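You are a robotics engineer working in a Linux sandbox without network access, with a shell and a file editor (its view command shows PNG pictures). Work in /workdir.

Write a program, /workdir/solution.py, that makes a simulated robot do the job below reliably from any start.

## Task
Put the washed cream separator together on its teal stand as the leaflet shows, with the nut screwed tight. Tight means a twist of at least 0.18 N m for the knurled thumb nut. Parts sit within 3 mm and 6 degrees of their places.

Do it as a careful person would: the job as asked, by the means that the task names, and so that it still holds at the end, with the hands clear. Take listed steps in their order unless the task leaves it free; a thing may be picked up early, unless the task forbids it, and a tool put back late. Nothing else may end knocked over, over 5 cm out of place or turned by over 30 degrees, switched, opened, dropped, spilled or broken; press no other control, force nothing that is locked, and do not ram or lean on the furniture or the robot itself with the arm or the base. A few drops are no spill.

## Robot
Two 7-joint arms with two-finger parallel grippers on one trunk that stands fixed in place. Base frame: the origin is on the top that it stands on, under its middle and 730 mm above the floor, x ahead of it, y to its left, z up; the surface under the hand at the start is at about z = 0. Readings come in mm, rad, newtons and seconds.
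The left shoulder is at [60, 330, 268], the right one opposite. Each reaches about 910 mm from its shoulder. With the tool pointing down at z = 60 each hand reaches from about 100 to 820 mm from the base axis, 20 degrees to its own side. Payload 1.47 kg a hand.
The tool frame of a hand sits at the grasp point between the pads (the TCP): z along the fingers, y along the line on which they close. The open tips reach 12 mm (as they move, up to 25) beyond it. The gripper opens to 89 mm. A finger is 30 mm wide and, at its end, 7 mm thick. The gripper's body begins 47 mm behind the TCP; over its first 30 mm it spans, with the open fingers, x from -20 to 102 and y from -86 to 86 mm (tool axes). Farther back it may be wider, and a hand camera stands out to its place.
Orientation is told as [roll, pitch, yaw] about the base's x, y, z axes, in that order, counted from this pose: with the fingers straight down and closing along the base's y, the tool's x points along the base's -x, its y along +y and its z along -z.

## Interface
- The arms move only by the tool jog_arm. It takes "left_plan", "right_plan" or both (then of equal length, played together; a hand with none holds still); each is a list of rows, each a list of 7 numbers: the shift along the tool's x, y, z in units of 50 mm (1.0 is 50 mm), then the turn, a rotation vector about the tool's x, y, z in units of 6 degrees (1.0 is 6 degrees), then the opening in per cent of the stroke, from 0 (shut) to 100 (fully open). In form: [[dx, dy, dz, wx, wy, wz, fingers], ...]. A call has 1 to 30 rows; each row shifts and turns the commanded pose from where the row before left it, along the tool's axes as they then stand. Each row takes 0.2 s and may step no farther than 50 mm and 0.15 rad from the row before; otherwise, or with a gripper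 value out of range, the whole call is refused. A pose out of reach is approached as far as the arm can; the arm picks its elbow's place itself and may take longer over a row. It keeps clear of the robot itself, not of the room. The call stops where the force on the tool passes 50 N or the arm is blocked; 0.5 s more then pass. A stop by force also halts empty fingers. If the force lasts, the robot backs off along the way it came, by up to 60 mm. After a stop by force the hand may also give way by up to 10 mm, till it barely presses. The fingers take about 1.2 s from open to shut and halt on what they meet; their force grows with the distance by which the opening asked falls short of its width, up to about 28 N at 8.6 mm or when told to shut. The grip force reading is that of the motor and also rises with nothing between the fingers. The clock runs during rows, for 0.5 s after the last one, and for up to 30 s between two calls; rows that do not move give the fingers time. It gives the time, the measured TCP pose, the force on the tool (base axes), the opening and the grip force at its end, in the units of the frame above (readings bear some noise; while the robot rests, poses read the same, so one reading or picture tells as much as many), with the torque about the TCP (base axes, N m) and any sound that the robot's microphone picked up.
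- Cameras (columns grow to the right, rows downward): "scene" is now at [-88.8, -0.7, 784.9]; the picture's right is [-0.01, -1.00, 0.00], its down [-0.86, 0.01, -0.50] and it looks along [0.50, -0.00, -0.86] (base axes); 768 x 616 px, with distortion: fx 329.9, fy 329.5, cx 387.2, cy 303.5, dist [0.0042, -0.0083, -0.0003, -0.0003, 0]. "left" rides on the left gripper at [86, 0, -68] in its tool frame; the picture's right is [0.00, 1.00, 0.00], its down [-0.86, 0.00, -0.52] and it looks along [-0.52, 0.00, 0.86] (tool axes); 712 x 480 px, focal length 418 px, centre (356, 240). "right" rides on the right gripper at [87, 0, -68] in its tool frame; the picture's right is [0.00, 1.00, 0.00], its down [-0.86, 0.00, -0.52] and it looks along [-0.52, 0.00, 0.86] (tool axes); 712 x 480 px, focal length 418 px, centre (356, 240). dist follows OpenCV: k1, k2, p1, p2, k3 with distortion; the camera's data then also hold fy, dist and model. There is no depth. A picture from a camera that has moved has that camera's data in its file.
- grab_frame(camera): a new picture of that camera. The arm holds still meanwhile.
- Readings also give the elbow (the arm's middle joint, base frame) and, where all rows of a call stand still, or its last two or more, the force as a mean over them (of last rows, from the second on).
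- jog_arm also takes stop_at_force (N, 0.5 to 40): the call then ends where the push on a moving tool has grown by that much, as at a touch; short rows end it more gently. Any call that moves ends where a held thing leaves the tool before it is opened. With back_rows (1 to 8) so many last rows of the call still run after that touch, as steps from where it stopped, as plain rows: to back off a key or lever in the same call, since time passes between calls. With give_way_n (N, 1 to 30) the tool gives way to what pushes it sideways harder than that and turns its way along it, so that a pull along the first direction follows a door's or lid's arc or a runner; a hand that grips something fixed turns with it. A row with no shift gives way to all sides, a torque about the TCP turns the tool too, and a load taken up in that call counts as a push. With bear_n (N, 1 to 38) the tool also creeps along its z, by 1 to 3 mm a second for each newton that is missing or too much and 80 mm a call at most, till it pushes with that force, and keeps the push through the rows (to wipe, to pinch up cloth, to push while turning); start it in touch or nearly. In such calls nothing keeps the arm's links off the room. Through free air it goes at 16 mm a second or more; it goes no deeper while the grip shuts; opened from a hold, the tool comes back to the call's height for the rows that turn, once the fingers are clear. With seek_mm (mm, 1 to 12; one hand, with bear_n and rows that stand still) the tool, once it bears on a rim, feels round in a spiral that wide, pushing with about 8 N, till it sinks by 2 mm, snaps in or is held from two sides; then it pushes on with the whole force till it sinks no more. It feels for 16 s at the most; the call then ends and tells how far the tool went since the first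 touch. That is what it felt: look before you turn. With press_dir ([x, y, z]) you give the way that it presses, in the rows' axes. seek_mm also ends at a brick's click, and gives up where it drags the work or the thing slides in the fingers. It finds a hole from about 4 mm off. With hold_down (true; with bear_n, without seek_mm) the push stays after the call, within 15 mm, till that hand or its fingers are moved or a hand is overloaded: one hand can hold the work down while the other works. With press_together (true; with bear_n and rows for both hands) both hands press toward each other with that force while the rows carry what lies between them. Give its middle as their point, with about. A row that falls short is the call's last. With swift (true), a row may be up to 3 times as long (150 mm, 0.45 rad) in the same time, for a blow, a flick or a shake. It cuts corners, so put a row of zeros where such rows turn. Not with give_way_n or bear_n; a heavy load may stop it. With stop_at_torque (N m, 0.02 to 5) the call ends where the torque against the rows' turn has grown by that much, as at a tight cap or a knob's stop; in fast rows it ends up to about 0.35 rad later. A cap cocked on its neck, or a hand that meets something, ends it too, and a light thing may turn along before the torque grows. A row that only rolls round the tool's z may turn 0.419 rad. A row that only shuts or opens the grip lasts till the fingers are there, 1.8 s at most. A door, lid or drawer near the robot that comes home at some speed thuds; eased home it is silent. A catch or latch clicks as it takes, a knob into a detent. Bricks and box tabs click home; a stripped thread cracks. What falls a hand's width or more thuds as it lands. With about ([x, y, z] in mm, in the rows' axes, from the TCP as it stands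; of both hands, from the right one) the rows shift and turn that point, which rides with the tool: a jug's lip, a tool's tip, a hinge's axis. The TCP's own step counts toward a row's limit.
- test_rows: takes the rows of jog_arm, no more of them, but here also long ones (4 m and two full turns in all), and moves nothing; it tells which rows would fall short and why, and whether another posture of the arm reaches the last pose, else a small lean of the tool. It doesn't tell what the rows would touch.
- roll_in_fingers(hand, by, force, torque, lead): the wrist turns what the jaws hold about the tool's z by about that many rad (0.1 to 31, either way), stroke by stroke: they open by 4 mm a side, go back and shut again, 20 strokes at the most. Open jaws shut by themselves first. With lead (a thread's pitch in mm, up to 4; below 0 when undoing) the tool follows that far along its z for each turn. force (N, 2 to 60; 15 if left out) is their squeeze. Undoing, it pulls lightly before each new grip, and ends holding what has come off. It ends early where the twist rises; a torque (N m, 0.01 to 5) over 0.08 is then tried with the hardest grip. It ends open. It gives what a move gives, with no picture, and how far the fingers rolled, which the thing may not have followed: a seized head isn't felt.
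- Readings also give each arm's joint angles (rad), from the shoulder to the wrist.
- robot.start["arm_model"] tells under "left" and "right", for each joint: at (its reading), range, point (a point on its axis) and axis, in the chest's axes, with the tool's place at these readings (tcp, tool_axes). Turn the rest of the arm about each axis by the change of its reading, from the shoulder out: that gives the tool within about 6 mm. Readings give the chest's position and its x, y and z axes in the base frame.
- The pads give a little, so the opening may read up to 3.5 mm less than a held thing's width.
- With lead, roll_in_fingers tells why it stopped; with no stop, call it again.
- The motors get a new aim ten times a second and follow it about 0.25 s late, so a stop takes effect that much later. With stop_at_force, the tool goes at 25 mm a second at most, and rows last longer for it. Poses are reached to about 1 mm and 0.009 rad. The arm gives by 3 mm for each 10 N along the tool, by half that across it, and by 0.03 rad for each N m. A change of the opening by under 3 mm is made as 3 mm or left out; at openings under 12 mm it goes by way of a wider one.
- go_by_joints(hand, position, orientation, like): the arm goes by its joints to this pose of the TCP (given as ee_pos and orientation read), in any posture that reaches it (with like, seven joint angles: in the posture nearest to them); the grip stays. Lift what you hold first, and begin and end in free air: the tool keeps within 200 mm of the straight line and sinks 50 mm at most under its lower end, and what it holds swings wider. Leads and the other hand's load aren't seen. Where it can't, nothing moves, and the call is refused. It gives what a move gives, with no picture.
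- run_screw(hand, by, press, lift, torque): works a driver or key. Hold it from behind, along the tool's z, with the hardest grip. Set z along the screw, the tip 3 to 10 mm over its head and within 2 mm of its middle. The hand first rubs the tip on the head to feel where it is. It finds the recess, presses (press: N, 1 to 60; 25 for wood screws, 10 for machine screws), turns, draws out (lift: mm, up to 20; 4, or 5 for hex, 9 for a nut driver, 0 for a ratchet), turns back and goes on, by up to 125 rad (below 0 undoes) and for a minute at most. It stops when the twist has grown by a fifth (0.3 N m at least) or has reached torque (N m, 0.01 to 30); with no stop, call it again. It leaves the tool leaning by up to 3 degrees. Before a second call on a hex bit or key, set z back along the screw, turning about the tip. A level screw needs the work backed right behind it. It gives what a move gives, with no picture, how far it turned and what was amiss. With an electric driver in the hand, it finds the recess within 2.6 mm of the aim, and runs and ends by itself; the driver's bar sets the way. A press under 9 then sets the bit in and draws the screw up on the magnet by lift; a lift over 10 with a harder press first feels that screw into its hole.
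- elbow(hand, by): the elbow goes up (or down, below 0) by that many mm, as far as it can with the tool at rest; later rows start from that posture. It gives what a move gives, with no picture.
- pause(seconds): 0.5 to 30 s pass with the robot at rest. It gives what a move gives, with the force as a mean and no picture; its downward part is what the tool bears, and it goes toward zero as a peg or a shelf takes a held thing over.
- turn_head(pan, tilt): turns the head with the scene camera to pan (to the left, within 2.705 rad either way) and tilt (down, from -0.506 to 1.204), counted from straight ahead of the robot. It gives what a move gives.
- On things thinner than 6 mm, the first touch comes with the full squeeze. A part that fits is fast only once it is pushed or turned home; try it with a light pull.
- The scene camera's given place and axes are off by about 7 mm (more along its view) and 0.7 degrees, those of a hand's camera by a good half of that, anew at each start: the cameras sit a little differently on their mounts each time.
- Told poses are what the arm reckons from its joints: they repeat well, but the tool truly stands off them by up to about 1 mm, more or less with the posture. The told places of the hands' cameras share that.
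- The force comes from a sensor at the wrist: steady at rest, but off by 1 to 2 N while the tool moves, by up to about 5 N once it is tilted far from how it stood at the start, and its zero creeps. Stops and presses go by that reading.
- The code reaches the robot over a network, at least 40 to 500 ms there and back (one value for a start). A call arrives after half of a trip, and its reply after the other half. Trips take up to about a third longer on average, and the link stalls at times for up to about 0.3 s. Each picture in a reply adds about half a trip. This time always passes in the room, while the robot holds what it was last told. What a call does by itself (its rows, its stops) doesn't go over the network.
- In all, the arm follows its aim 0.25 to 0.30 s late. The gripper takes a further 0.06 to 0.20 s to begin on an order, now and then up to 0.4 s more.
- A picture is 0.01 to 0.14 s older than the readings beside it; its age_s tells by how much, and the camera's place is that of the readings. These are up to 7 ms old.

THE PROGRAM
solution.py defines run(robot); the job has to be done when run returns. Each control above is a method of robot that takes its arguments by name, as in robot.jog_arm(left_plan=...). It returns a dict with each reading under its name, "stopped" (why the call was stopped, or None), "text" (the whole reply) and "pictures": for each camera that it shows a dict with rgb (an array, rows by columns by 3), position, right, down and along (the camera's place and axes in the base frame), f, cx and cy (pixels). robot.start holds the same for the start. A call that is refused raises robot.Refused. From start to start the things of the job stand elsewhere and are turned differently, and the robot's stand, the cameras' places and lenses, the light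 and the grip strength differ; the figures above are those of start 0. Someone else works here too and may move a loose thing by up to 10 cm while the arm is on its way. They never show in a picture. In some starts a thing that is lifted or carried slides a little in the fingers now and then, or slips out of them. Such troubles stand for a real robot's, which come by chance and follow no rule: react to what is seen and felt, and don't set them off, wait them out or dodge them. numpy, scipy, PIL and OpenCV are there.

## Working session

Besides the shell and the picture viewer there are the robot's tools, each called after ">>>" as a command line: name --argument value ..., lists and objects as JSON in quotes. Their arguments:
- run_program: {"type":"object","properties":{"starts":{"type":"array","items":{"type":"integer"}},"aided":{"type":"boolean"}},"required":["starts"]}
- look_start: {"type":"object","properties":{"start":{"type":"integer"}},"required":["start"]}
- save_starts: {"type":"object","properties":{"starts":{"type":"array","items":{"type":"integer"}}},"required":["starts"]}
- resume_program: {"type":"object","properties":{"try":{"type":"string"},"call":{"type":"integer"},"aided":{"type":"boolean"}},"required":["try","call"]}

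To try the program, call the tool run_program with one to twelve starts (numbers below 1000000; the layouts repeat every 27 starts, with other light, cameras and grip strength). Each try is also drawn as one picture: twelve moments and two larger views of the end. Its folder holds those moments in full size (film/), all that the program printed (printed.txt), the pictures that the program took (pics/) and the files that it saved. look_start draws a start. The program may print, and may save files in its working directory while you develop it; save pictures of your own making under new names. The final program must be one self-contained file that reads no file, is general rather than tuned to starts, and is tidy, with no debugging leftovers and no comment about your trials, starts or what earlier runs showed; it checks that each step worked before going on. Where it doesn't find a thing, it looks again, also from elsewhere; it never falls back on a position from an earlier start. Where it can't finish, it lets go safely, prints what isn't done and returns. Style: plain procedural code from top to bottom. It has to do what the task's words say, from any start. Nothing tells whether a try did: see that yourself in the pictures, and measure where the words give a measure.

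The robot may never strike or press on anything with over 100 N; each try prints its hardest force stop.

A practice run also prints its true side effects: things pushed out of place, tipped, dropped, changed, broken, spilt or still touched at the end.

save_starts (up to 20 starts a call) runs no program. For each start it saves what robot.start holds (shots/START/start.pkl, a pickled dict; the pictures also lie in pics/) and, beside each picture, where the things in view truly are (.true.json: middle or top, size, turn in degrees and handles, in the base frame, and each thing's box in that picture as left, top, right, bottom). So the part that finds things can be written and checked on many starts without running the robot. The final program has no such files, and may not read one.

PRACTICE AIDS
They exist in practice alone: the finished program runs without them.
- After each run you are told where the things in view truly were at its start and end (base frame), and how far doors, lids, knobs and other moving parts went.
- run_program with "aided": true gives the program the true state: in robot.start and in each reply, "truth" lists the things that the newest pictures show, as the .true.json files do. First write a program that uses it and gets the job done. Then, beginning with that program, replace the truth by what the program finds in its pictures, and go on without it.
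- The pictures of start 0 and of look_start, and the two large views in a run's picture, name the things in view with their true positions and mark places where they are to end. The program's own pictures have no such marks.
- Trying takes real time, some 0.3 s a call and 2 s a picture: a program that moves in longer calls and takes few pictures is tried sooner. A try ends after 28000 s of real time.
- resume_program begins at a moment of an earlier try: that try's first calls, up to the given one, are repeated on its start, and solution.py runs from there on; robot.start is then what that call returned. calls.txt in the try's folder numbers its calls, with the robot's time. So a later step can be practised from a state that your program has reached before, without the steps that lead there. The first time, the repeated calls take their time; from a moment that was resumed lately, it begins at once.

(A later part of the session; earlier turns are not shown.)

```bash
cd /workdir && ls && ls dev src && cat dev/build.sh && diff -r src dev/src_bak5 && wc -l src/* && python dev/names.py | grep -v shadows
```

```text
dev
pics
runs
shots
solution.py
src
start0
dev:
a.png
arm.py
b.png
build.sh
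c.png
cal005.pkl
e.py
ed.py
fall.py
final_045.py
geo.py
insp.py
last.sh
layouts.py
leaf.pkl
leaf.py
lg.sh
lib0.py
lib1.py
lp.py
m0.png
m1.png
m2.png
measure.py
mont.py
names.py
o.png
slides.py
src_bak1
src_bak2
src_bak3
src_bak4
src_bak5
sum.py
t.py
t1.py
tapstat.py
tri.py
v.py
x_drop.py
x_fall.py
x_left.py
x_spout.py
x_tap.py

src:
a_head.py
b_geometry.py
c_vision.py
d_motion.py
e_find.py
f_steps.py
z_dev.py
#!/bin/bash
# build.sh [dev|final] ; build.sh resume RUN CALL [nsteps] ; extra python via $X
cd /workdir; cat src/[a-y]_*.py > solution.py
[ "$1" = final ] && exit
cat src/z_dev.py >> solution.py
[ "$1" = resume ] && echo "_RESUME=($3,'$(base64 -w0 runs/$2/state_$3.pkl)',${4:-0})" >> solution.py
echo "$X" >> solution.py
python -c "import ast;ast.parse(open('/workdir/solution.py').read())"
   94 src/a_head.py
   71 src/b_geometry.py
  263 src/c_vision.py
  123 src/d_motion.py
  319 src/e_find.py
  415 src/f_steps.py
   77 src/z_dev.py
 1362 total
undefined run {'_YAW'}
unused set()
long [1290, 1294, 1306, 1307, 1311, 1314, 1315, 1318, 1325, 1331, 1337, 1353, 1357, 1361]
```

```bash
cd /workdir && cat src/a_head.py src/b_geometry.py
```

```text
"""Puts the cream separator together on its stand, in the order of the leaflet.

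Lengths are in mm and angles in degrees. A pose is a position and a matrix of axes; the pose of a
part is that of the middle of its foot. A model is a list of (shape, height of its foot).
"""
from itertools import combinations, permutations, product

import cv2
import numpy as np
from scipy.optimize import least_squares
from scipy.spatial.transform import Rotation

UP = np.array([0.0, 0.0, 1.0])
FINGERS_DOWN = np.diag([-1.0, 1.0, -1.0])
TABLE, BOARD = 0.0, 12.0
LEVEL = (1.5, 1.5, 0, 0, 0, 0)

# Round shapes: half of the cross-section, as (radius, height).
PROFILES = {
    "stand": [(68, 2), (58, 65), (51.2, 71.6)],
    "collar": [(51.2, 71.6), (51.2, 89.7), (46.8, 89.2), (46.8, 71.4)],
    "spindle": [(32, 79), (32.2, 87.7), (23, 88), (23.1, 90.8), (5.9, 90.8), (5.9, 157), (5.2, 167), (0, 167)],
    "seal": [(29.5, 0), (29.5, 3), (25.3, 3), (25.3, 0)],
    "peg": [(23, -14), (23, 4.5), (0, 4.5)],
    "pin": [(12, -18), (12, 18), (0, 18)],
    "distributor": [(25, 0), (25, 3.2), (11.7, 13.2), (9.5, 15), (9.5, 45.5), (6.6, 46.4), (6.6, 0), (25, 0)],
    "disc": [(26, 0), (13.4, 13.3), (10.1, 13.3)],
    "parting disc": [(26, 0), (13.5, 13.6), (13.3, 27.2), (10.1, 28.3), (10.1, 12.7)],
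    "hood": [(30.6, 0), (30.5, 36.1), (17.2, 49.8), (17.3, 65.2), (6.5, 65.2), (6.5, 57)],
    "nut": [(15, 0), (15, 12), (5.8, 12), (5.8, 0)],
    "skim pan": [(51.1, 6), (51.1, 57.8), (46.8, 57.2), (46.8, 33), (20.7, 58)],
    "cream pan": [(51.1, 6), (51.1, 35.8), (46.8, 35.2), (46.8, 8), (20.6, 25.6)],
    "float chamber": [(51.1, 6), (51.1, 39.9), (46.8, 39.2), (46.8, 9), (3.7, 9)],
    "float": [(28, 2), (27.8, 14), (26, 16), (0, 16)],
    "tank": [(51, 6), (69.7, 27.5), (74.8, 81.2), (69.7, 81.2), (66.5, 30), (46.5, 9), (11, 9), (11, 28.1),
             (6.6, 26.8), (6.8, 8.8)],
    "tap": [(5.4, 0), (5.8, 81)],
    "tip": [(5.3, 0), (5.5, 4)],
    "holder": [(13, 0), (13, 23.7), (7.3, 23.7)],
}
# Square shapes: the middle, the half sizes and the pitch of each box.
BOXES = {
    "switch": [((0, -63.3, 30), (12.3, 2.2, 7), 0)],
    "rocker": [((-4.6, -68.2, 31), (4.2, 1.5, 4.5), 0)],
    "cross": [((0, 0, -7), (33, 3, 7), 0), ((0, 0, -7), (3, 33, 7), 0)],
    "skim spout": [((81, 0, 30), (30, 9, 1), 7), *[((81, side, 35), (30, 0.9, 6), 7) for side in (-9.8, 9.8)]],
    "cream spout": [((81, 0, 8), (30, 9, 1), 7), *[((81, side, 13), (30, 0.9, 6), 7) for side in (-9.8, 9.8)]],
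    "handle": [((12.5, 0, 87), (20.6, 4.6, 6.6), 0)],
}
# Hues, as the shares of red, green and blue.
RED, BRASS, WOOD = (0.57, 0.24, 0.19), (0.51, 0.37, 0.12), (0.45, 0.335, 0.215)
TEAL, BLUE, YELLOW = (0.2, 0.4, 0.4), (0.21, 0.33, 0.46), (0.5, 0.39, 0.11)
STEEL, IVORY = (0.343, 0.337, 0.32), (0.36, 0.345, 0.295)
HUES = {"stand": TEAL, "collar": IVORY, "spindle": STEEL, "switch": STEEL, "rocker": RED, "seal": RED, "peg": WOOD,
        "cross": WOOD, "distributor": IVORY, "disc": STEEL, "parting disc": BRASS, "hood": STEEL, "nut": BRASS,
        "skim pan": BLUE, "skim spout": BLUE, "cream pan": YELLOW, "cream spout": YELLOW,
        "float chamber": IVORY, "float": RED, "tank": IVORY, "tap": RED, "tip": RED, "handle": RED, "holder": WOOD}
STAND = [("stand", 0), ("collar", 0), ("spindle", 0)]
SWITCH = [("switch", 0), ("rocker", 0)]

# The leaflet's steps: each part, and the height of its foot over that of the stand.
STEPS = [("seal", 88), ("distributor", 91), *[("disc", 95.5 + 3 * k) for k in range(8)], ("parting disc", 119.5),
         ("hood", 91), ("nut", 156), ("skim pan", 84), ("cream pan", 136), ("float chamber", 166),
         ("float", 175), ("tank", 200), ("tap", 209)]
# What sticks out from a part, and its bearing in the leaflet, where the stand's switch is at -90.
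POINTERS = {"skim pan": ("skim spout", 215), "cream pan": ("cream spout", -20), "tap": ("handle", 0)}
# For each part: the hand, the height at which it waits, and its grip: how far from the axis, how high,
# the width there, and the opening with which the fingers come.
PARTS = {
    "seal": dict(hand="right", rest=26, out=25, high=7, width=9, wide=20),
    "distributor": dict(hand="right", rest=BOARD, out=0, high=33, width=19, wide=40),
    "disc": dict(hand="right", rest=29.8, out=0, high=-1, width=52, wide=66),
    "parting disc": dict(hand="right", rest=30, out=0, high=23, width=26, wide=44),
    "hood": dict(hand="right", rest=BOARD, out=0, high=59, width=34, wide=52),
    "nut": dict(hand="right", rest=BOARD, out=0, high=10, width=30, wide=48),
    "skim pan": dict(hand="left", rest=BOARD, out=47.7, high=57, width=6, wide=16),
    "cream pan": dict(hand="left", rest=BOARD, out=47.7, high=31, width=6, wide=16),
    "float chamber": dict(hand="left", rest=BOARD, out=47.7, high=33, width=6, wide=18),
    "float": dict(hand="left", rest=BOARD, out=0, high=11, width=56, wide=72),
    "tank": dict(hand="left", rest=BOARD, out=71, high=70, width=7, wide=22),
    "tap": dict(hand="left", rest=BOARD, out=12, high=89, width=10, wide=26),
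}
# For the parts that can lie on their sides: the tilts at which they come to rest, the steadiest first; the tilt
# from which they settle on their feet; and the heights and widths at which they can be gripped from the side.
LYING = {
    "distributor": dict(tilts=[110, 180], settles=40, grips=[(33, 19), (9, 50)]),
    "parting disc": dict(tilts=[116, 47, 180], settles=48, grips=[(32, 26), (9, 52)]),
    "hood": dict(tilts=[115, 90, 180], settles=28, grips=[(24, 61), (10, 61), (68, 34)]),
}
# The bearings from the stand in which each hand looks for parts, round after round.
LOOKOUTS = {"right": [(-55, -25, 15), (-70, -40, -10, 30, 70), (-55, -25, 15)],
            "left": [(75, 115, 150), (40, 95, 135, 175), (75, 115, 150)]}
# How far the stand must seem to have moved, in one picture of each hand, for that to be believed.
SLACK = {"right": 0, "left": 2}

state = {}


# ---------------------------------------------------------------- geometry

def unit(vectors):
    return vectors / (np.linalg.norm(vectors, axis=-1, keepdims=True) + 1e-12)


def toward(angle):
    """The level direction with this bearing."""
    angle = np.radians(angle)
    return np.stack([np.cos(angle), np.sin(angle), 0 * angle], -1)


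def bearing(vector):
    return np.degrees(np.arctan2(vector[1], vector[0]))


def wrapped(angle):
    return (angle + 180) % 360 - 180


def apart(first, second):
    """The level distance between two points."""
    return np.hypot(first[0] - second[0], first[1] - second[1])


def at_height(point, height):
    return np.array([point[0], point[1], height], float)


def turn(vector):
    return cv2.Rodrigues(np.radians(np.array(vector, float)))[0]


def leaning(direction, angle):
    """The turn that tips an upright thing toward a bearing."""
    return turn(angle * toward(direction + 90))


def tilt_of(pose):
    return np.degrees(np.arctan2(np.hypot(*pose[1][:2, 2]), pose[1][2, 2]))


def pointing_down(yaw):
    return turn(yaw * UP) @ FINGERS_DOWN


def placed(pose, points):
    return pose[0] + points @ pose[1].T


def chained(first, second):
    return placed(first, second[0]), first[1] @ second[1]


def inverse(pose):
    return -pose[0] @ pose[1], pose[1].T


def nudged(pose, change, pivot=None):
    """The pose, shifted along and turned about its own axes, or those of a pivot."""
    pivot = pivot or pose
    return chained(chained(pivot, (np.array(change[:3], float), turn(change[3:]))), chained(inverse(pivot), pose))


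def finger_reach(width):
    """How far the fingertips stand beyond the TCP at this opening."""
    return np.sqrt(55 ** 2 - (width / 2 - 9) ** 2) - 30
```

```bash
cd /workdir && cat src/c_vision.py src/d_motion.py
```

```text
# ---------------------------------------------------------------- pictures

def make_view(camera, picture):
    """Prepares a picture: its smoothed colours, their hues and the directions of its edges."""
    rgb = cv2.GaussianBlur(np.asarray(picture["rgb"], np.float32), (0, 0), 0.8)
    shade = np.log(rgb + 25)
    slope = (cv2.Sobel(shade, -1, 1, 0) + 1j * cv2.Sobel(shade, -1, 0, 1)) / 8
    axes = Rotation.from_matrix([picture["right"], picture["down"], picture["along"]]).as_matrix().T
    return {"camera": camera, "pose": (np.array(picture["position"], float), axes), "rgb": rgb,
            "focal": picture["f"], "centre": picture["cx"] - 0.5 + 1j * (picture["cy"] - 0.5),
            "edges": (slope ** 2).sum(2) / ((abs(slope) ** 2).sum(2) + 0.0012),
            "hues": (rgb + 2) / (rgb + 2).sum(2, keepdims=True), "glare": rgb.max(2) > 245,
            "free": np.pad(np.full(np.subtract(rgb.shape[:2], 6), 2000, np.float32), 3)}


def camera_pose(view, change=0.0):
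    return nudged(view["pose"], state["mount"][view["camera"]] + change)


def project(view, points, change=0.0):
    """The pixels of points, as complex numbers: column + i row."""
    eye, axes = camera_pose(view, change)
    local = (points - eye) @ axes
    return (local[..., 0] + 1j * local[..., 1]) / np.maximum(local[..., 2], 1) * view["focal"] + view["centre"]


def depth(view, points):
    eye, axes = camera_pose(view)
    return points @ axes[:, 2] - eye @ axes[:, 2]


def covered(view, corners):
    """The view without all that lies behind the body with these corners."""
    pixels = project(view, corners)
    hull = cv2.convexHull(np.int32(np.c_[pixels.real, pixels.imag]))
    body = cv2.fillConvexPoly(np.full_like(view["free"], 2000), hull, float(depth(view, corners).mean()))
    return {**view, "free": np.minimum(view["free"], body)}


def without_fingers(view, tool, width):
    tip, pad = finger_reach(width), width / 2
    for side in (-1, 1):
        for inner, outer, front, back in ((-1, 14, 1, -38), (-6, 38, -36, -65)):
            corners = product((-16, 16), (side * (pad + inner), side * (pad + outer)), (tip + front, tip + back))
            view = covered(view, placed(tool, np.array(list(corners))))
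    return view


def look(camera):
    view = make_view(camera, command("grab_frame", camera=camera)["pictures"][camera])
    return view if camera == "scene" else without_fingers(view, tool_pose(camera), opening(camera))


def pixels_of(view, points):
    """The rows and columns of points, and which of them are in the picture and not covered."""
    pixels, (rows, columns) = project(view, points) + 0.5 + 0.5j, view["free"].shape
    index = np.clip(pixels.imag, 0, rows - 1).astype(int), np.clip(pixels.real, 0, columns - 1).astype(int)
    return index, abs(depth(view, points)) < view["free"][index]


# ---------------------------------------------------------------- what a model looks like

def walls_of(model):
    """The straight pieces of the cross-sections, each as two radii and heights."""
    walls = [(r0, h0 + foot, r1, h1 + foot) for shape, foot in model if shape in PROFILES
             for (r0, h0), (r1, h1) in zip(PROFILES[shape], PROFILES[shape][1:])]
    return np.array(walls, float).reshape(-1, 4)


def corners_of(walls):
    """The ends of walls, but for those where one runs smoothly into the next."""
    slopes = unit(walls[:, 2:] - walls[:, :2])
    smooth = (walls[1:, :2] == walls[:-1, 2:]).all(1) & ((slopes[1:] * slopes[:-1]).sum(1) > 0.99)
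    return sorted(set(map(tuple, walls.reshape(-1, 2))) - set(map(tuple, walls[1:][smooth, :2])))


def radius_of(model):
    return walls_of(model)[:, ::2].max()


def rims(model):
    """Points on all circles of a model."""
    return np.vstack([radius * toward(np.arange(0, 360, 15)) + height * UP
                      for radius, height in walls_of(model).reshape(-1, 2)])


def boxes_of(model):
    """The boxes of a model, each as its middle and its three half sides."""
    return [(middle + foot * UP, (turn((0, pitch, 0)) * halves).T)
            for shape, foot in model for middle, halves, pitch in BOXES.get(shape, [])]


def faces_of(model, eye):
    """The faces of the boxes that are turned to the eye, each as its middle and two half sides."""
    return [(middle + side * out, first, second) for middle, sides in boxes_of(model)
            for (out, first, second), side in product(permutations(sides), (-1, 1))
            if side * out @ (eye - middle - side * out) > 0]


def unhidden(model, points, eye):
    """Tells which points a model leaves in view of the eye."""
    r0, h0, r1, h1 = walls_of(model).T[..., None]
    h1 = h1 + 0.01 * (h1 == h0)
    flare = (r1 - r0) / (h1 - h0)
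    (x, y, z), (dx, dy, dz) = points.T, unit(eye - points).T
    radius = r0 + flare * (z - h0)
    a = dx ** 2 + dy ** 2 - (flare * dz) ** 2 + 1e-12
    b = x * dx + y * dy - radius * flare * dz
    square = b ** 2 - a * (x ** 2 + y ** 2 - radius ** 2)
    seen = np.ones(len(points), bool)
    for sign in (-1, 1):
        way = (sign * np.sqrt(abs(square)) - b) / a
        height = z + way * dz
        seen &= ~((square > 0) & (way > 0.8) & ((height - h0) * (height - h1) <= 0)).any(0)
    for middle, sides in boxes_of(model):
        start, ray = np.array([points - middle, unit(eye - points)]) @ np.linalg.inv(sides)
        enters, leaves = np.sort([(side - start) / (ray + 1e-12) for side in (-1, 1)], axis=0)
        seen &= leaves.min(1) < np.maximum(enters.max(1), 0.8)
    return seen


def outline(model, eye, spacing, among):
    """Points on the edges that a model shows to the eye, and the directions of the edges there."""
    walls, points, tangents = walls_of(model), [], []
    for radius, height in corners_of(walls):
        angles = np.linspace(0, 360, int(30 * radius ** 0.5 / spacing), endpoint=False)
        points.append(radius * toward(angles) + height * UP)
        tangents.append(toward(angles + 90))
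    lines = [(centre + side * first - second, centre + side * first + second)
             for centre, first, second in faces_of(model, eye) for side in (-1, 1)]
    for r0, h0, r1, h1 in walls[walls[:, 1] != walls[:, 3]]:
        cosine = (r0 + (r1 - r0) * (eye[2] - h0) / (h1 - h0)) / (np.hypot(*eye[:2]) + 1e-6)
        for side in (-1, 1) if abs(cosine) < 1 else ():
            flank = toward(bearing(eye) + side * np.degrees(np.arccos(cosine)))
            lines.append((r0 * flank + h0 * UP, r1 * flank + h1 * UP))
    for first, last in lines:
        count = int(np.linalg.norm(last - first) / spacing)
        points.append(np.linspace(first, last, count + 2)[1:-1])
        tangents.append(np.tile(unit(last - first), (count, 1)))
    points, tangents = np.vstack(points), np.vstack(tangents)
    seen = unhidden([*model, *among], points, eye)
    return points[seen], tangents[seen]


def skin(model, eye, among):
    """Points on the faces that a model shows to the eye, and their hues."""
    points, hues = [], []
    for piece in model:
        for r0, h0, r1, h1 in walls_of([piece]):
            count = int(np.sqrt(np.hypot(r1 - r0, h1 - h0) * (r0 + r1)) / 2) + 3
            points += list((r0 + r1) / 2 * toward(np.arange(count) * 360 / count) + (h0 + h1) / 2 * UP)
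        points += [centre + share * first for centre, first, _ in faces_of([piece], eye) for share in (-0.6, 0.6)]
        hues += [HUES[piece[0]]] * (len(points) - len(hues))
    seen = unhidden([*model, *among], np.array(points), eye)
    return np.array(points)[seen], np.array(hues)[seen]


# ---------------------------------------------------------------- matching models to pictures

def likeness(view, model, pose, shifts=np.zeros((1, 3)), among=()):
    """How well hues and edges agree with the model, from 0 to 1, for each shift of its pose."""
    eye = placed(inverse(pose), camera_pose(view)[0])
    points, hues = skin(model, eye, among)
    index, seen = pixels_of(view, placed(pose, points) + shifts[:, None])
    seen &= ~view["glare"][index]
    miss = np.linalg.norm(view["hues"][index] - hues, axis=2) / (0.07 + 0.2 * np.linalg.norm(hues - 1 / 3, axis=1))
    scores = (seen / (1 + miss ** 4)).sum(1) / np.maximum(seen.sum(1), 1)
    scores[scores < 0.25] = 0
    if scores.any():
        points, tangents = outline(model, eye, 4, among)
        index, seen = pixels_of(view, placed(pose, points) + shifts[scores > 0, None])
        agreement = (view["edges"][index] * edge_normals(view, pose, points, tangents).conj() ** 2).real
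        scores[scores > 0] *= (agreement * seen).sum(1) / np.maximum(seen.sum(1), 0.6 * len(points) + 1)
    return scores


def edge_normals(view, pose, points, tangents):
    along = project(view, placed(pose, points + 0.1 * tangents)) - project(view, placed(pose, points))
    return 1j * along / (abs(along) + 1e-9)


def grid(step, *reaches):
    """Shifts in steps, up to so far either way along x, y and z."""
    return np.array(list(product(*[np.arange(-reach, reach + step / 2, step) for reach in reaches])), float)


def best_match(views, model, poses, shifts=np.zeros((1, 3)), among=()):
    """The likeness and the pose of the best among all shifts of these poses."""
    scores = np.mean([[likeness(view, model, pose, shifts, among) for pose in poses] for view in views], 0)
    which, shift = np.unravel_index(scores.argmax(), scores.shape)
    return scores.max(), (poses[which][0] + shifts[shift], poses[which][1])


def paired_edges(view, model, pose, width, change, among):
    """Pairs points of the outline with edges of the picture within so many pixels."""
    points, tangents = outline(model, placed(inverse(pose), camera_pose(view, change)[0]), 2, among)
    normals = edge_normals(view, pose, points, tangents)
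    offsets = np.arange(-width, width + 0.1, 0.2)
    across = project(view, placed(pose, points), change)[:, None] + normals[:, None] * offsets
    before, after = [cv2.remap(view["rgb"], np.float32(side.real), np.float32(side.imag), cv2.INTER_CUBIC)
                     for side in (across - 0.6 * normals[:, None], across + 0.6 * normals[:, None])]
    contrast = np.linalg.norm(after - before, axis=2)
    peaks = contrast[:, 1:-1] * (contrast[:, 1:-1] >= np.maximum(contrast[:, :-2], contrast[:, 2:]))
    best, each = (np.sqrt(peaks) * np.exp(-(offsets[1:-1] / width) ** 2)).argmax(1), np.arange(len(points))
    good = pixels_of(view, placed(pose, points))[1] & (peaks[each, best] > 5)
    return points[good], normals[good], across[each, best + 1][good]


def refined(views, model, pose, spread, mount_spread=(0,) * 6, widths=(5, 3, 2, 2), among=(), pivot=None):
    """Fits a model to the edges in the views.

    The spreads tell how far its pose and the camera's mount may be off, along and about their axes.
    """
    spreads, values = np.array([*spread, *mount_spread], float), np.zeros(12)
    free = np.flatnonzero(spreads)

    def misses(trial, pairs):
        return np.concatenate([
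            ((project(view, placed(nudged(pose, trial[:6], pivot), points), trial[6:]) - pixels) * normals.conj()).real
            for view, (points, normals, pixels) in zip(views, pairs)])

    for width in widths:
        pairs = [paired_edges(view, model, nudged(pose, values[:6], pivot), width, values[6:], among)
                 for view in views]
        miss, prior, step = misses(values, pairs), 2 / spreads[free] ** 2, np.zeros(len(free))
        slopes = np.array([misses(trial, pairs) - miss for trial in values + 0.01 * np.eye(12)[free]]) / 0.01
        for _ in range(15):
            weighted = slopes / (1 + ((miss + step @ slopes) * 5 / width) ** 2)
            step = -np.linalg.solve(weighted @ slopes.T + np.diag(prior), weighted @ miss + prior * values[free])
        values[free] += step
    state["mount"][views[0]["camera"]] += values[6:]
    return nudged(pose, values[:6], pivot)


def plainest(view, model, poses, margin, among=()):
    """The likeness and the pose of the first of these poses, unless a later one is more alike by the margin."""
    scores = np.array([likeness(view, model, pose, among=among)[0] for pose in poses])
    best = np.argmax(scores - margin * np.arange(len(poses)))
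    return scores[best], poses[best]


def by_score(entry):
    return -entry[0]


def showing(views, model, pose):
    return [view for view in views if pixels_of(view, placed(pose, rims(model)))[1].mean() > 0.6]


def sightings(views, model, stances, middle, reach, step):
    """Where, around a middle, a model seems to be in one of these stances, as (likeness, pose), the best first."""
    found, shifts = [], grid(step, 15 * step, 15 * step, 0)
    tiles = at_height(middle, 0) + grid(30 * step, reach, reach, 0)
    for view in views:
        near = pixels_of(view, stances[0][0] + tiles[:, None] + shifts[::30])[1].any(1)
        found += [best_match([view], model, [(tile + spot, axes) for spot, axes in stances], shifts)
                  for tile in tiles[near] if apart(tile, middle) <= reach]
    found.sort(key=by_score)
    found, size = [entry for entry in found if entry[0] > 0.2], radius_of(model)
    return [(score, pose) for rank, (score, pose) in enumerate(found)
            if all(apart(pose[0], other[0]) > 1.5 * size for _, other in found[:rank])]


# ---------------------------------------------------------------- moving

def command(name, **arguments):
    reply = getattr(state["robot"], name)(**arguments)
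    state["readings"].update(reply)
    return reply


def tool_pose(hand):
    axes = Rotation.from_euler("xyz", state["readings"][hand + "_orientation"]).as_matrix() @ FINGERS_DOWN
    return np.array(state["readings"][hand + "_ee_pos"], float), axes


def opening(hand):
    return state["readings"][hand + "_gripper_width"]


def shoulder(hand):
    return np.add(state["arms"][hand]["point"][0], state["readings"]["chest position"])


def easy_yaw(hand, point):
    """The yaw with which the wrist is in the middle of its range over a point."""
    return 180 + bearing(point - shoulder(hand))


def stretch(hand, point):
    """How far the tool has to lean toward the shoulder to reach a point."""
    return np.clip((apart(point, shoulder(hand)) - 660) / 4.4, 0, 36)


def stretched(hand, point, axes):
    return leaning(easy_yaw(hand, point), stretch(hand, point)) @ axes


def pointing_along(hand, point, yaw):
    """Tool axes with this yaw over a point, or with the opposite one if the wrist would be near its stop."""
    return pointing_down(yaw if abs(wrapped(yaw - easy_yaw(hand, point))) < 130 else yaw + 180)


def wrist_twist(hand, pose):
    return wrapped(bearing(-pose[1][:, 0]) - easy_yaw(hand, pose[0]))


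def posture(hand, pose):
    """The joint angles that reach a pose with the elbow up, over the line from the shoulder to the wrist."""
    arm = state["arms"][hand]
    usual = np.array([np.radians(bearing(pose[0] - shoulder(hand))) * arm["axis"][0][2], 0, 0, 1.8, 0, 1.2, 0])

    def misses(joints):
        link = np.array(state["readings"]["chest position"], float), np.eye(3)
        for angle, axis, point in zip(np.degrees(joints - arm["at"]), np.array(arm["axis"]), arm["point"]):
            link = chained(link, (point - turn(angle * axis) @ point, turn(angle * axis)))
        shift, axes = chained(inverse(pose), chained(link, (np.array(arm["tcp"]), np.transpose(arm["tool_axes"]))))
        return np.r_[shift, 200 * Rotation.from_matrix(axes).as_rotvec(), 0.01 * (joints - usual), joints[2]]

    low, high = np.transpose(arm["range"])
    return least_squares(misses, usual, bounds=(low + 0.05, high - 0.05), max_nfev=60).x.tolist()


def glide(hand, *poses, step=45, **options):
    """Moves the tool through the poses in straight lines. Tells whether it got there."""
    rows, start = [], state["aim"][hand]
    for before, after in zip((start, *poses), poses):
        shift, axes = chained(inverse(before), after)
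        twist = Rotation.from_matrix(axes).as_rotvec(degrees=True)
        count = int(max(np.linalg.norm(shift) / step, np.linalg.norm(twist) / 8)) + 1
        rows += [np.r_[shift @ turn(twist * k / count) / count / 50, twist / count / 6,
                       state["fingers"][hand]].tolist() for k in range(count)]
    state["aim"][hand] = poses[-1]
    for first in range(0, len(rows), 30):
        reply = command("jog_arm", **{hand + "_plan": rows[first:first + 30]}, **options)
        if "row's line" in (reply["stopped"] or ""):
            line = unit(poses[-1][0] - start[0])
            state["aim"][hand] = start[0] + line * ((tool_pose(hand)[0] - start[0]) @ line), poses[-1][1]
            return False
        if reply["stopped"] or "out of reach" in reply["text"]:
            state["aim"][hand] = tool_pose(hand)
            return not reply["stopped"] and np.linalg.norm(tool_pose(hand)[0] - poses[-1][0]) < 2
    return True


def feel(hand, pose, step=4, force=3):
    """Moves the tool gently till it touches something. Tells whether it got to the pose."""
    return glide(hand, pose, step=step, stop_at_force=force)


def set_fingers(hand, width):
    state["fingers"][hand] = min(width / 0.889, 100)
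    if abs(opening(hand) - width) > 1:
        glide(hand, state["aim"][hand])


def raised(pose, by):
    return pose[0] + by * UP, pose[1]


def backed(pose, by):
    return pose[0] - by * pose[1][:, 2], pose[1]


def travel(hand, pose, height):
    """Takes the tool up to a height, across, and down to the pose."""
    if state["aim"][hand][0][2] < height - 1:
        glide(hand, raised(state["aim"][hand], height - state["aim"][hand][0][2]))
    here, above = state["aim"][hand], raised(pose, max(height - pose[0][2], 0))
    try:
        reply = command("go_by_joints", hand=hand, position=above[0].tolist(), like=posture(hand, above),
                        orientation=Rotation.from_matrix(above[1] @ FINGERS_DOWN).as_euler("xyz").tolist())
        state["aim"][hand] = tool_pose(hand) if reply["stopped"] else above
    except state["robot"].Refused:
        middle = (here[0] + above[0]) / 2
        yaw = easy_yaw(hand, middle) + (wrist_twist(hand, here) + wrist_twist(hand, above)) / 2
        glide(hand, (middle, stretched(hand, middle, pointing_down(yaw))), above, step=30)
    if np.linalg.norm(state["aim"][hand][0] - pose[0]) > 0.1:
        glide(hand, above, pose)


def park(hand):
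    spot = at_height(shoulder(hand), 380) + (380, 0, 0)
    travel(hand, (spot, pointing_down(180)), 380)
```

```bash
cd /workdir && cat src/e_find.py
```

```text
# ---------------------------------------------------------------- the stand

def stack_top(*added):
    return BOARD + walls_of([*state["stack"], *added])[:, 1::2].max()


def over_stand(hand, rise, yaw=None):
    """A tool pose so far over the top of what is on the stand."""
    spot = at_height(state["stand"][0], stack_top() + rise)
    return spot, pointing_down(easy_yaw(hand, spot) if yaw is None else yaw)


def spot_stand():
    """Finds the stand roughly with the scene camera, turning the head if need be."""
    for pan in (0.0, 0.4, -0.4):
        command("turn_head", pan=pan, tilt=1.0)
        found = sightings([look("scene")], state["stack"], [(BOARD * UP, np.eye(3))], (450, 0), 480, step=4)
        if found and found[0][0] > 0.3:
            state["stand"] = found[0][1]
            return
    raise LookupError("the stand was not found")


def calibrate(hand):
    """Looks at the stand from all round, to learn where it is and how the camera sits on the hand."""
    views, places = [], []
    for twist, rise in ((0, 150), (-135, 60), (-45, 90), (45, 60), (135, 90), (90, 170), (-90, 170)):
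        yaw = easy_yaw(hand, state["stand"][0]) + twist
        travel(hand, over_stand(hand, rise, yaw), stack_top() + 55)
        view = watch_stand(hand)
        if places and apart(state["stand"][0], places[-1]) > 25:
            return calibrate(hand)
        views.append(view)
        places.append(state["stand"][0])
    rows, sides = [], []
    for view, place in zip(views, places):
        eye, axes = camera_pose(view)
        ray = unit(place + 90 * UP - eye)
        across = np.eye(3) - np.outer(ray, ray)
        rows.append(np.c_[across[:, :2], -across @ axes[:, :2]])
        sides.append(across[:, :2] @ place[:2])
    solved = np.linalg.lstsq(np.vstack(rows), np.concatenate(sides), rcond=None)[0]
    state["mount"][hand][:2] += solved[2:]
    state["stand"] = refined(views, state["stack"], (at_height(solved, BOARD), state["stand"][1]),
                             (3, 3, 0, 0, 0, 0), (3, 3, 3, 0.4, 0.4, 0.4), widths=(8, 6, 4, 3, 2, 2))


def update_stand(view, reach, slack, among=()):
    """Tells whether a view shows the stand within reach of its known place, and notes a change beyond the slack."""
    shifts = grid(1 if reach < 20 else 2, reach, reach, 0)
    score, pose = best_match([view], state["stack"], [state["stand"]], shifts, among)
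    pose = refined([view], state["stack"], pose, LEVEL, among=among)
    seen = max(score, likeness(view, state["stack"], pose, among=among)[0]) > 0.3
    if seen and apart(pose[0], state["stand"][0]) > slack:
        state["stand"] = pose
    return seen


def watch_stand(hand, slack=0):
    """Takes a picture that shows the stand, looking for it anew if it is no longer there."""
    for _ in range(3):
        view = look(hand)
        if update_stand(view, 44, slack):
            return view
        park(hand)
        spot_stand()
        travel(hand, over_stand(hand, 130), stack_top() + 130)
    raise LookupError("the stand was lost from sight")


def read_switch(hand):
    """Learns how the stand is turned, from its switch."""
    poses = [(state["stand"][0], turn(angle * UP)) for angle in range(0, 360, 2)]
    for twist in (90, 0, 160, -90, -160):
        spot, axes = over_stand(hand, 60, easy_yaw(hand, state["stand"][0]) + twist)
        travel(hand, (spot + 90 * axes[:, 0], axes), stack_top() + 55)
        view = look(hand)
        facing = [pose for pose in poses if placed(inverse(pose), camera_pose(view)[0])[1] < -110]
        score, pose = best_match([view], SWITCH, facing)
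        if score > 0.3:
            state["stand"] = refined([view], SWITCH, pose, (0, 0, 0, 0, 0, 3))
            return
    raise LookupError("the stand's switch was not found")


# ---------------------------------------------------------------- finding parts

def model_of(name):
    return [(name, 0)] + ([(POINTERS[name][0], 0)] if name in POINTERS else [])


def waiting_model(name):
    return model_of(name) + [("holder", 0)] * (name == "tap")


def with_bearing(view, name, pose):
    """The pose of a part, turned about its axis till its spout or handle is where the view shows it."""
    if name in POINTERS:
        body, pointer = model_of(name)
        for angles in (np.arange(-180, 180, 3), np.arange(-6, 6.1, 0.5)):
            poses = [(pose[0], pose[1] @ turn(angle * UP)) for angle in angles]
            score, turned = best_match([view], [pointer], poses, among=[body])
            pose = turned if score > 0.15 else pose
    return pose


def fitted(view, name, pose):
    """The likeness and the pose of a waiting part near a sighting."""
    model = waiting_model(name)
    if name == "tap":
        leanings = [(pose[0], turn(angle * UP) @ turn((0, 3.5, 0))) for angle in range(0, 360, 8)]
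        pose = best_match([view], model, leanings, grid(1.3, 4, 4, 0))[1]
        pose = refined([view], model[:2], pose, (1, 1, 0, 0.5, 0.5, 4), among=model[2:])
    else:
        pose = with_bearing(view, name, refined([view], model[:1], pose, LEVEL, widths=(3, 2, 2)))
    return likeness(view, model, pose)[0], pose


def identify(views, middle, reach, step):
    """The parts that wait around a middle, as (name, pose). Where several would fit, the most alike is taken."""
    waiting, found, parts = [name for name, _ in state["steps"]], [], []
    for name in set(waiting):
        body = [piece for piece in waiting_model(name) if piece[0] in PROFILES]
        for rest in {PARTS[name]["rest"], BOARD, TABLE}:
            places = sightings(views, body, [(rest * UP, np.eye(3))], middle, reach, step)
            for _, pose in places[:waiting.count(name) + 3]:
                fits = sorted((fitted(view, name, pose) for view in showing(views, body, pose)), key=by_score)
                if fits and fits[0][0] > 0.47 and apart(pose[0], state["stand"][0]) > 60 + radius_of(body):
                    score = np.mean([score for score, _ in fits[:2]]) - 0.07 * (rest == TABLE)
                    found.append((score, name, fits[0][1]))
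    for score, name, pose in sorted(found, key=by_score):
        alone = all(apart(pose[0], place[0]) > radius_of(model_of(name)) + radius_of(model_of(other)) - 8
                    for other, place in parts)
        if score > 0.33 and alone and name in waiting:
            waiting.remove(name)
            parts.append((name, pose))
    return parts


def lookout(hand, direction):
    """Takes a picture straight down on the board beside the stand."""
    target = state["stand"][0] + 290 * toward(direction)
    outward = bearing(target - shoulder(hand))
    spot = shoulder(hand) + np.clip(apart(target, shoulder(hand)), 280, 660) * toward(outward)
    travel(hand, (at_height(spot, 340), leaning(outward, -24) @ pointing_down(outward + 180)), stack_top() + 55)
    set_fingers(hand, 89)
    return look(hand)


def close_look(hand, name, guess):
    """Measures a part from just over it. Gives None if it is not there."""
    spot, axes = backed(choose_grip(hand, name, guess), 75)
    if hand == "left":
        spot = at_height(guess[0], spot[2] + 25) + 35 * axes[:, 0]
    travel(hand, (spot, axes), stack_top() + 45)
    set_fingers(hand, 89)
    return dict(identify([look(hand)], guess[0], 0, 1.2)).get(name)


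def tipped_stances(body, tilts):
    """The poses in which a body touches the board at the origin, tipped by these angles toward all sides."""
    stances = []
    for tilt in tilts:
        for way in np.linspace(0, 360, int(1.3 * radius_of(body) * np.sin(np.radians(tilt))) + 1, endpoint=False):
            points = rims(body) @ leaning(way, tilt).T
            stances.append((BOARD * UP - at_height(points.mean(0), points[:, 2].min()), leaning(way, tilt)))
    return stances


def fitted_freely(views, body, pose):
    """The likeness and the pose of a tipped body near a sighting. It takes two views to tell."""
    views = showing(views, body, pose)
    if len(views) < 2:
        return 0, pose
    middle = placed(pose, rims(body).mean(0)), pose[1]
    poses = [nudged(pose, (0, 0, 0, *angles), middle) for angles in grid(4, 8, 8, 0)]
    pose = refined(views, body, best_match(views, body, poses, grid(1.5, 4.5, 4.5, 3))[1], (2, 2, 2, 4, 4, 0))
    return np.mean([likeness(view, body, pose) for view in views]), pose


def find_fallen(hand, name, views):
    """Searches the views for a part that stands askew or lies on its side, and measures it from close by."""
    body = [(name, 0)]
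    stances = tipped_stances(body, [8, 17, 27, *LYING.get(name, {}).get("tilts", [])])
    fits = [fitted_freely(views, body, pose) for view in views
            for _, pose in sightings([view], body, stances, state["stand"][0], 525, 3.5)[:6]]
    score, pose = min([(0, None), *fits], key=by_score)
    if score < 0.3:
        return None
    middle, close = placed(pose, rims(body).mean(0)), []
    for twist in (-70, 70, 0):
        axes = stretched(hand, middle, pointing_down(easy_yaw(hand, middle) + twist))
        travel(hand, backed((middle + 25 * axes[:, 0], axes), 125), stack_top() + 45)
        close.append(look(hand))
    score, pose = fitted_freely(close, body, pose)
    return with_bearing(close[-1], name, pose) if score > 0.35 else None


def locate(hand, name):
    """The pose of the next such part, with the hand over it. Gives None if it is nowhere to be seen."""
    views = []
    for directions in ((), *LOOKOUTS[hand]):
        if directions:
            views += [lookout(hand, way) for way in directions]
            state["seen"] = identify(views[-len(directions):], state["stand"][0], 600, 2.5)
        while name in (names := [other for other, _ in state["seen"]]):
            pose = close_look(hand, name, state["seen"].pop(names.index(name))[1])
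            if pose:
                return pose
    return None if name in ("seal", "disc", "tap") else find_fallen(hand, name, views[-8:])


# ---------------------------------------------------------------- choosing a grip

def posts(model, pose):
    """Upright cylinders that enclose a model, each as the middle of its top and its radius."""
    found = []
    for shape, foot in model:
        if shape in PROFILES:
            radius, height = np.max(PROFILES[shape], 0)
            found.append((placed(pose, (foot + height) * UP), radius))
        for middle, halves, _ in BOXES.get(shape, []):
            found += [(placed(pose, middle + np.array([share * halves[0], 0, foot + halves[2] + 3])), halves[1] + 4)
                      for share in (-0.8, 0, 0.8)]
    return found


def clearance(points):
    """The least gap between these points and the stand, the waiting parts or the pegs."""
    around = posts(state["stack"], state["stand"])
    around += [post for name, pose in state["seen"] + state["pegs"] for post in posts(model_of(name), pose)]
    return min(np.maximum(apart(points.T, top) - radius, points[:, 2] - top[2]).min() for top, radius in around)


def hand_points(width):
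    """Points on the fingers, the palm and the wrist, in the tool's frame."""
    tip, pad = finger_reach(width), width / 2
    return np.array([*product((-15, 0, 15), (-pad - 12, -pad, pad, pad + 12), (tip, tip - 20)),
                     *product((-15, 15), (-pad - 36, pad + 36), (tip - 40,)),
                     *product(np.linspace(-20, 102, 9), np.linspace(-86, 86, 12), (-47,)),
                     *product((-45, 0, 45), (-45, 0, 45), range(-250, -90, 30))])


def grip_pose(hand, name, pose, side, flipped):
    """The tool pose that grips a part with the fingers closing along a bearing, in the part's own axes."""
    part = PARTS[name]
    contact = placed(pose, part["out"] * toward(0 if name == "tap" else side) + part["high"] * UP)
    axes = pose[1] @ leaning(side, 3 * (name == "tank")) @ pointing_down(side + (-90 if flipped else 90))
    if not part["out"]:
        slant = np.clip(np.degrees(np.arctan2(-axes[2, 0], -axes[2, 2])), -25, 25)
        axes = axes @ turn((0, stretch(hand, contact) + slant, 0))
    return backed((contact, axes), finger_reach(part["width"]) - 7)


def seat_pose(name, height):
    stand = state["stand"]
    return stand[0] + height * UP, stand[1] @ turn(POINTERS[name][1] * UP) if name in POINTERS else np.eye(3)


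def choose_grip(hand, name, pose):
    """The grip that is clear of the neighbours, not balked before, and easy for the arm here and on the stand."""
    def merit(tool):
        on_stand = chained(seat_pose(name, 0), chained(inverse(pose), tool))
        twist, later = abs(wrist_twist(hand, tool)), abs(wrist_twist(hand, on_stand))
        reach = apart(tool[0], shoulder(hand))
        room = min(clearance(placed(tool, hand_points(PARTS[name]["wide"]))), 12)
        strain = max(twist, later, 155) - 155 + max(225 - reach, 0) + twist * (0.3 if reach > 680 else 0.01)
        tried = sum((tool[1][:, 1] @ axes[:, 1]) ** 4 for spot, axes in state["balked"] if apart(spot, tool[0]) < 10)
        return room - strain - 0.005 * later - 20 * abs(tool[1][2, 1]) - 12 * tried

    sides = (90,) if name == "tap" else range(90, 271, 15) if name in POINTERS else range(0, 360, 10)
    flips = (False,) if name == "seal" or not PARTS[name]["out"] else (False, True)
    return max((grip_pose(hand, name, pose, side, flipped) for side in sides for flipped in flips), key=merit)


def overreach(hand, tool):
    """By how much the wrist would be too far from the shoulder."""
    return max(apart(backed(tool, 250)[0], shoulder(hand)) - 705, 0)


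def choose_side_grip(hand, name, pose):
    """The grip across a lying part, and its width: clear of the pegs, deep, and leaning toward the part's top."""
    axis, grips = pose[1][:, 2], []
    for (rank, (high, width)), lean, roll, deep in product(enumerate(LYING[name]["grips"]), range(-30, 31, 10),
                                                           range(-30, 31, 15), (3, 7, 11, 16)):
        along = turn(roll * axis) @ leaning(bearing(axis), lean) @ -UP
        across = unit(np.cross(along, axis))
        tool = placed(pose, high * UP), np.c_[np.cross(across, along), across, along]
        tool = nudged(tool, (0, 0, deep - finger_reach(width), 0, 0, 180 * (abs(wrist_twist(hand, tool)) > 160)))
        points = placed(tool, hand_points(width + 8))
        room = min(clearance(points), points[:, 2].min() - BOARD, 2)
        merit = room + np.sqrt(deep) + 0.1 * lean - 0.05 * abs(roll) - 2 * rank - overreach(hand, tool)
        grips.append((merit, tool, width))
    return min(grips, key=by_score)[1:]


def choose_landing(hand, name, hold):
    """The tool pose that sets a part, held from the side, on a free spot well inside the board, and that spot.

    The part is tipped so as to settle on its foot. If the hand can't lean that far, it is laid down for a new grip.
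    """
    body, axis, landings = placed(hold, rims([(name, 0)])), hold[1][:, 2], []
    tilt = np.degrees(np.arctan2(axis[0], -axis[2]))
    left = LYING[name]["settles"] if abs(tilt) < LYING[name]["settles"] + 63 else LYING[name]["tilts"][0]
    lean = np.sign(tilt) * min(abs(tilt) - left, 57)
    bulk = np.vstack([body, hand_points(opening(hand) + 14)])
    places = np.array([at_height(pose[0], BOARD) for _, pose in state["seen"] + state["pegs"]])
    for pair, way in product(combinations(places, 2), range(0, 360, 20)):
        spot, axes = np.mean(pair, 0), leaning(way, -lean) @ pointing_down(way + 180)
        ahead, lowest = toward(bearing(axes @ axis)), min(body @ axes.T, key=lambda point: point[2])
        tool = spot + radius_of([(name, 0)]) * ahead - lowest, axes
        room = clearance(np.vstack([placed(tool, bulk), spot + 40 * toward(np.arange(0, 360, 20))]))
        stray = max(apart(places.T, backed(tool, 250)[0]).min() - 70, 0)
        strain = overreach(hand, tool) + max(abs(wrist_twist(hand, tool)) - 100, 0)
        merit = min(room, 8) - stray - strain - 0.03 * apart(spot + 80 * ahead, np.median(places, 0))
        landings.append((merit, tool, spot))
    return min(landings, key=by_score)[1:]
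```

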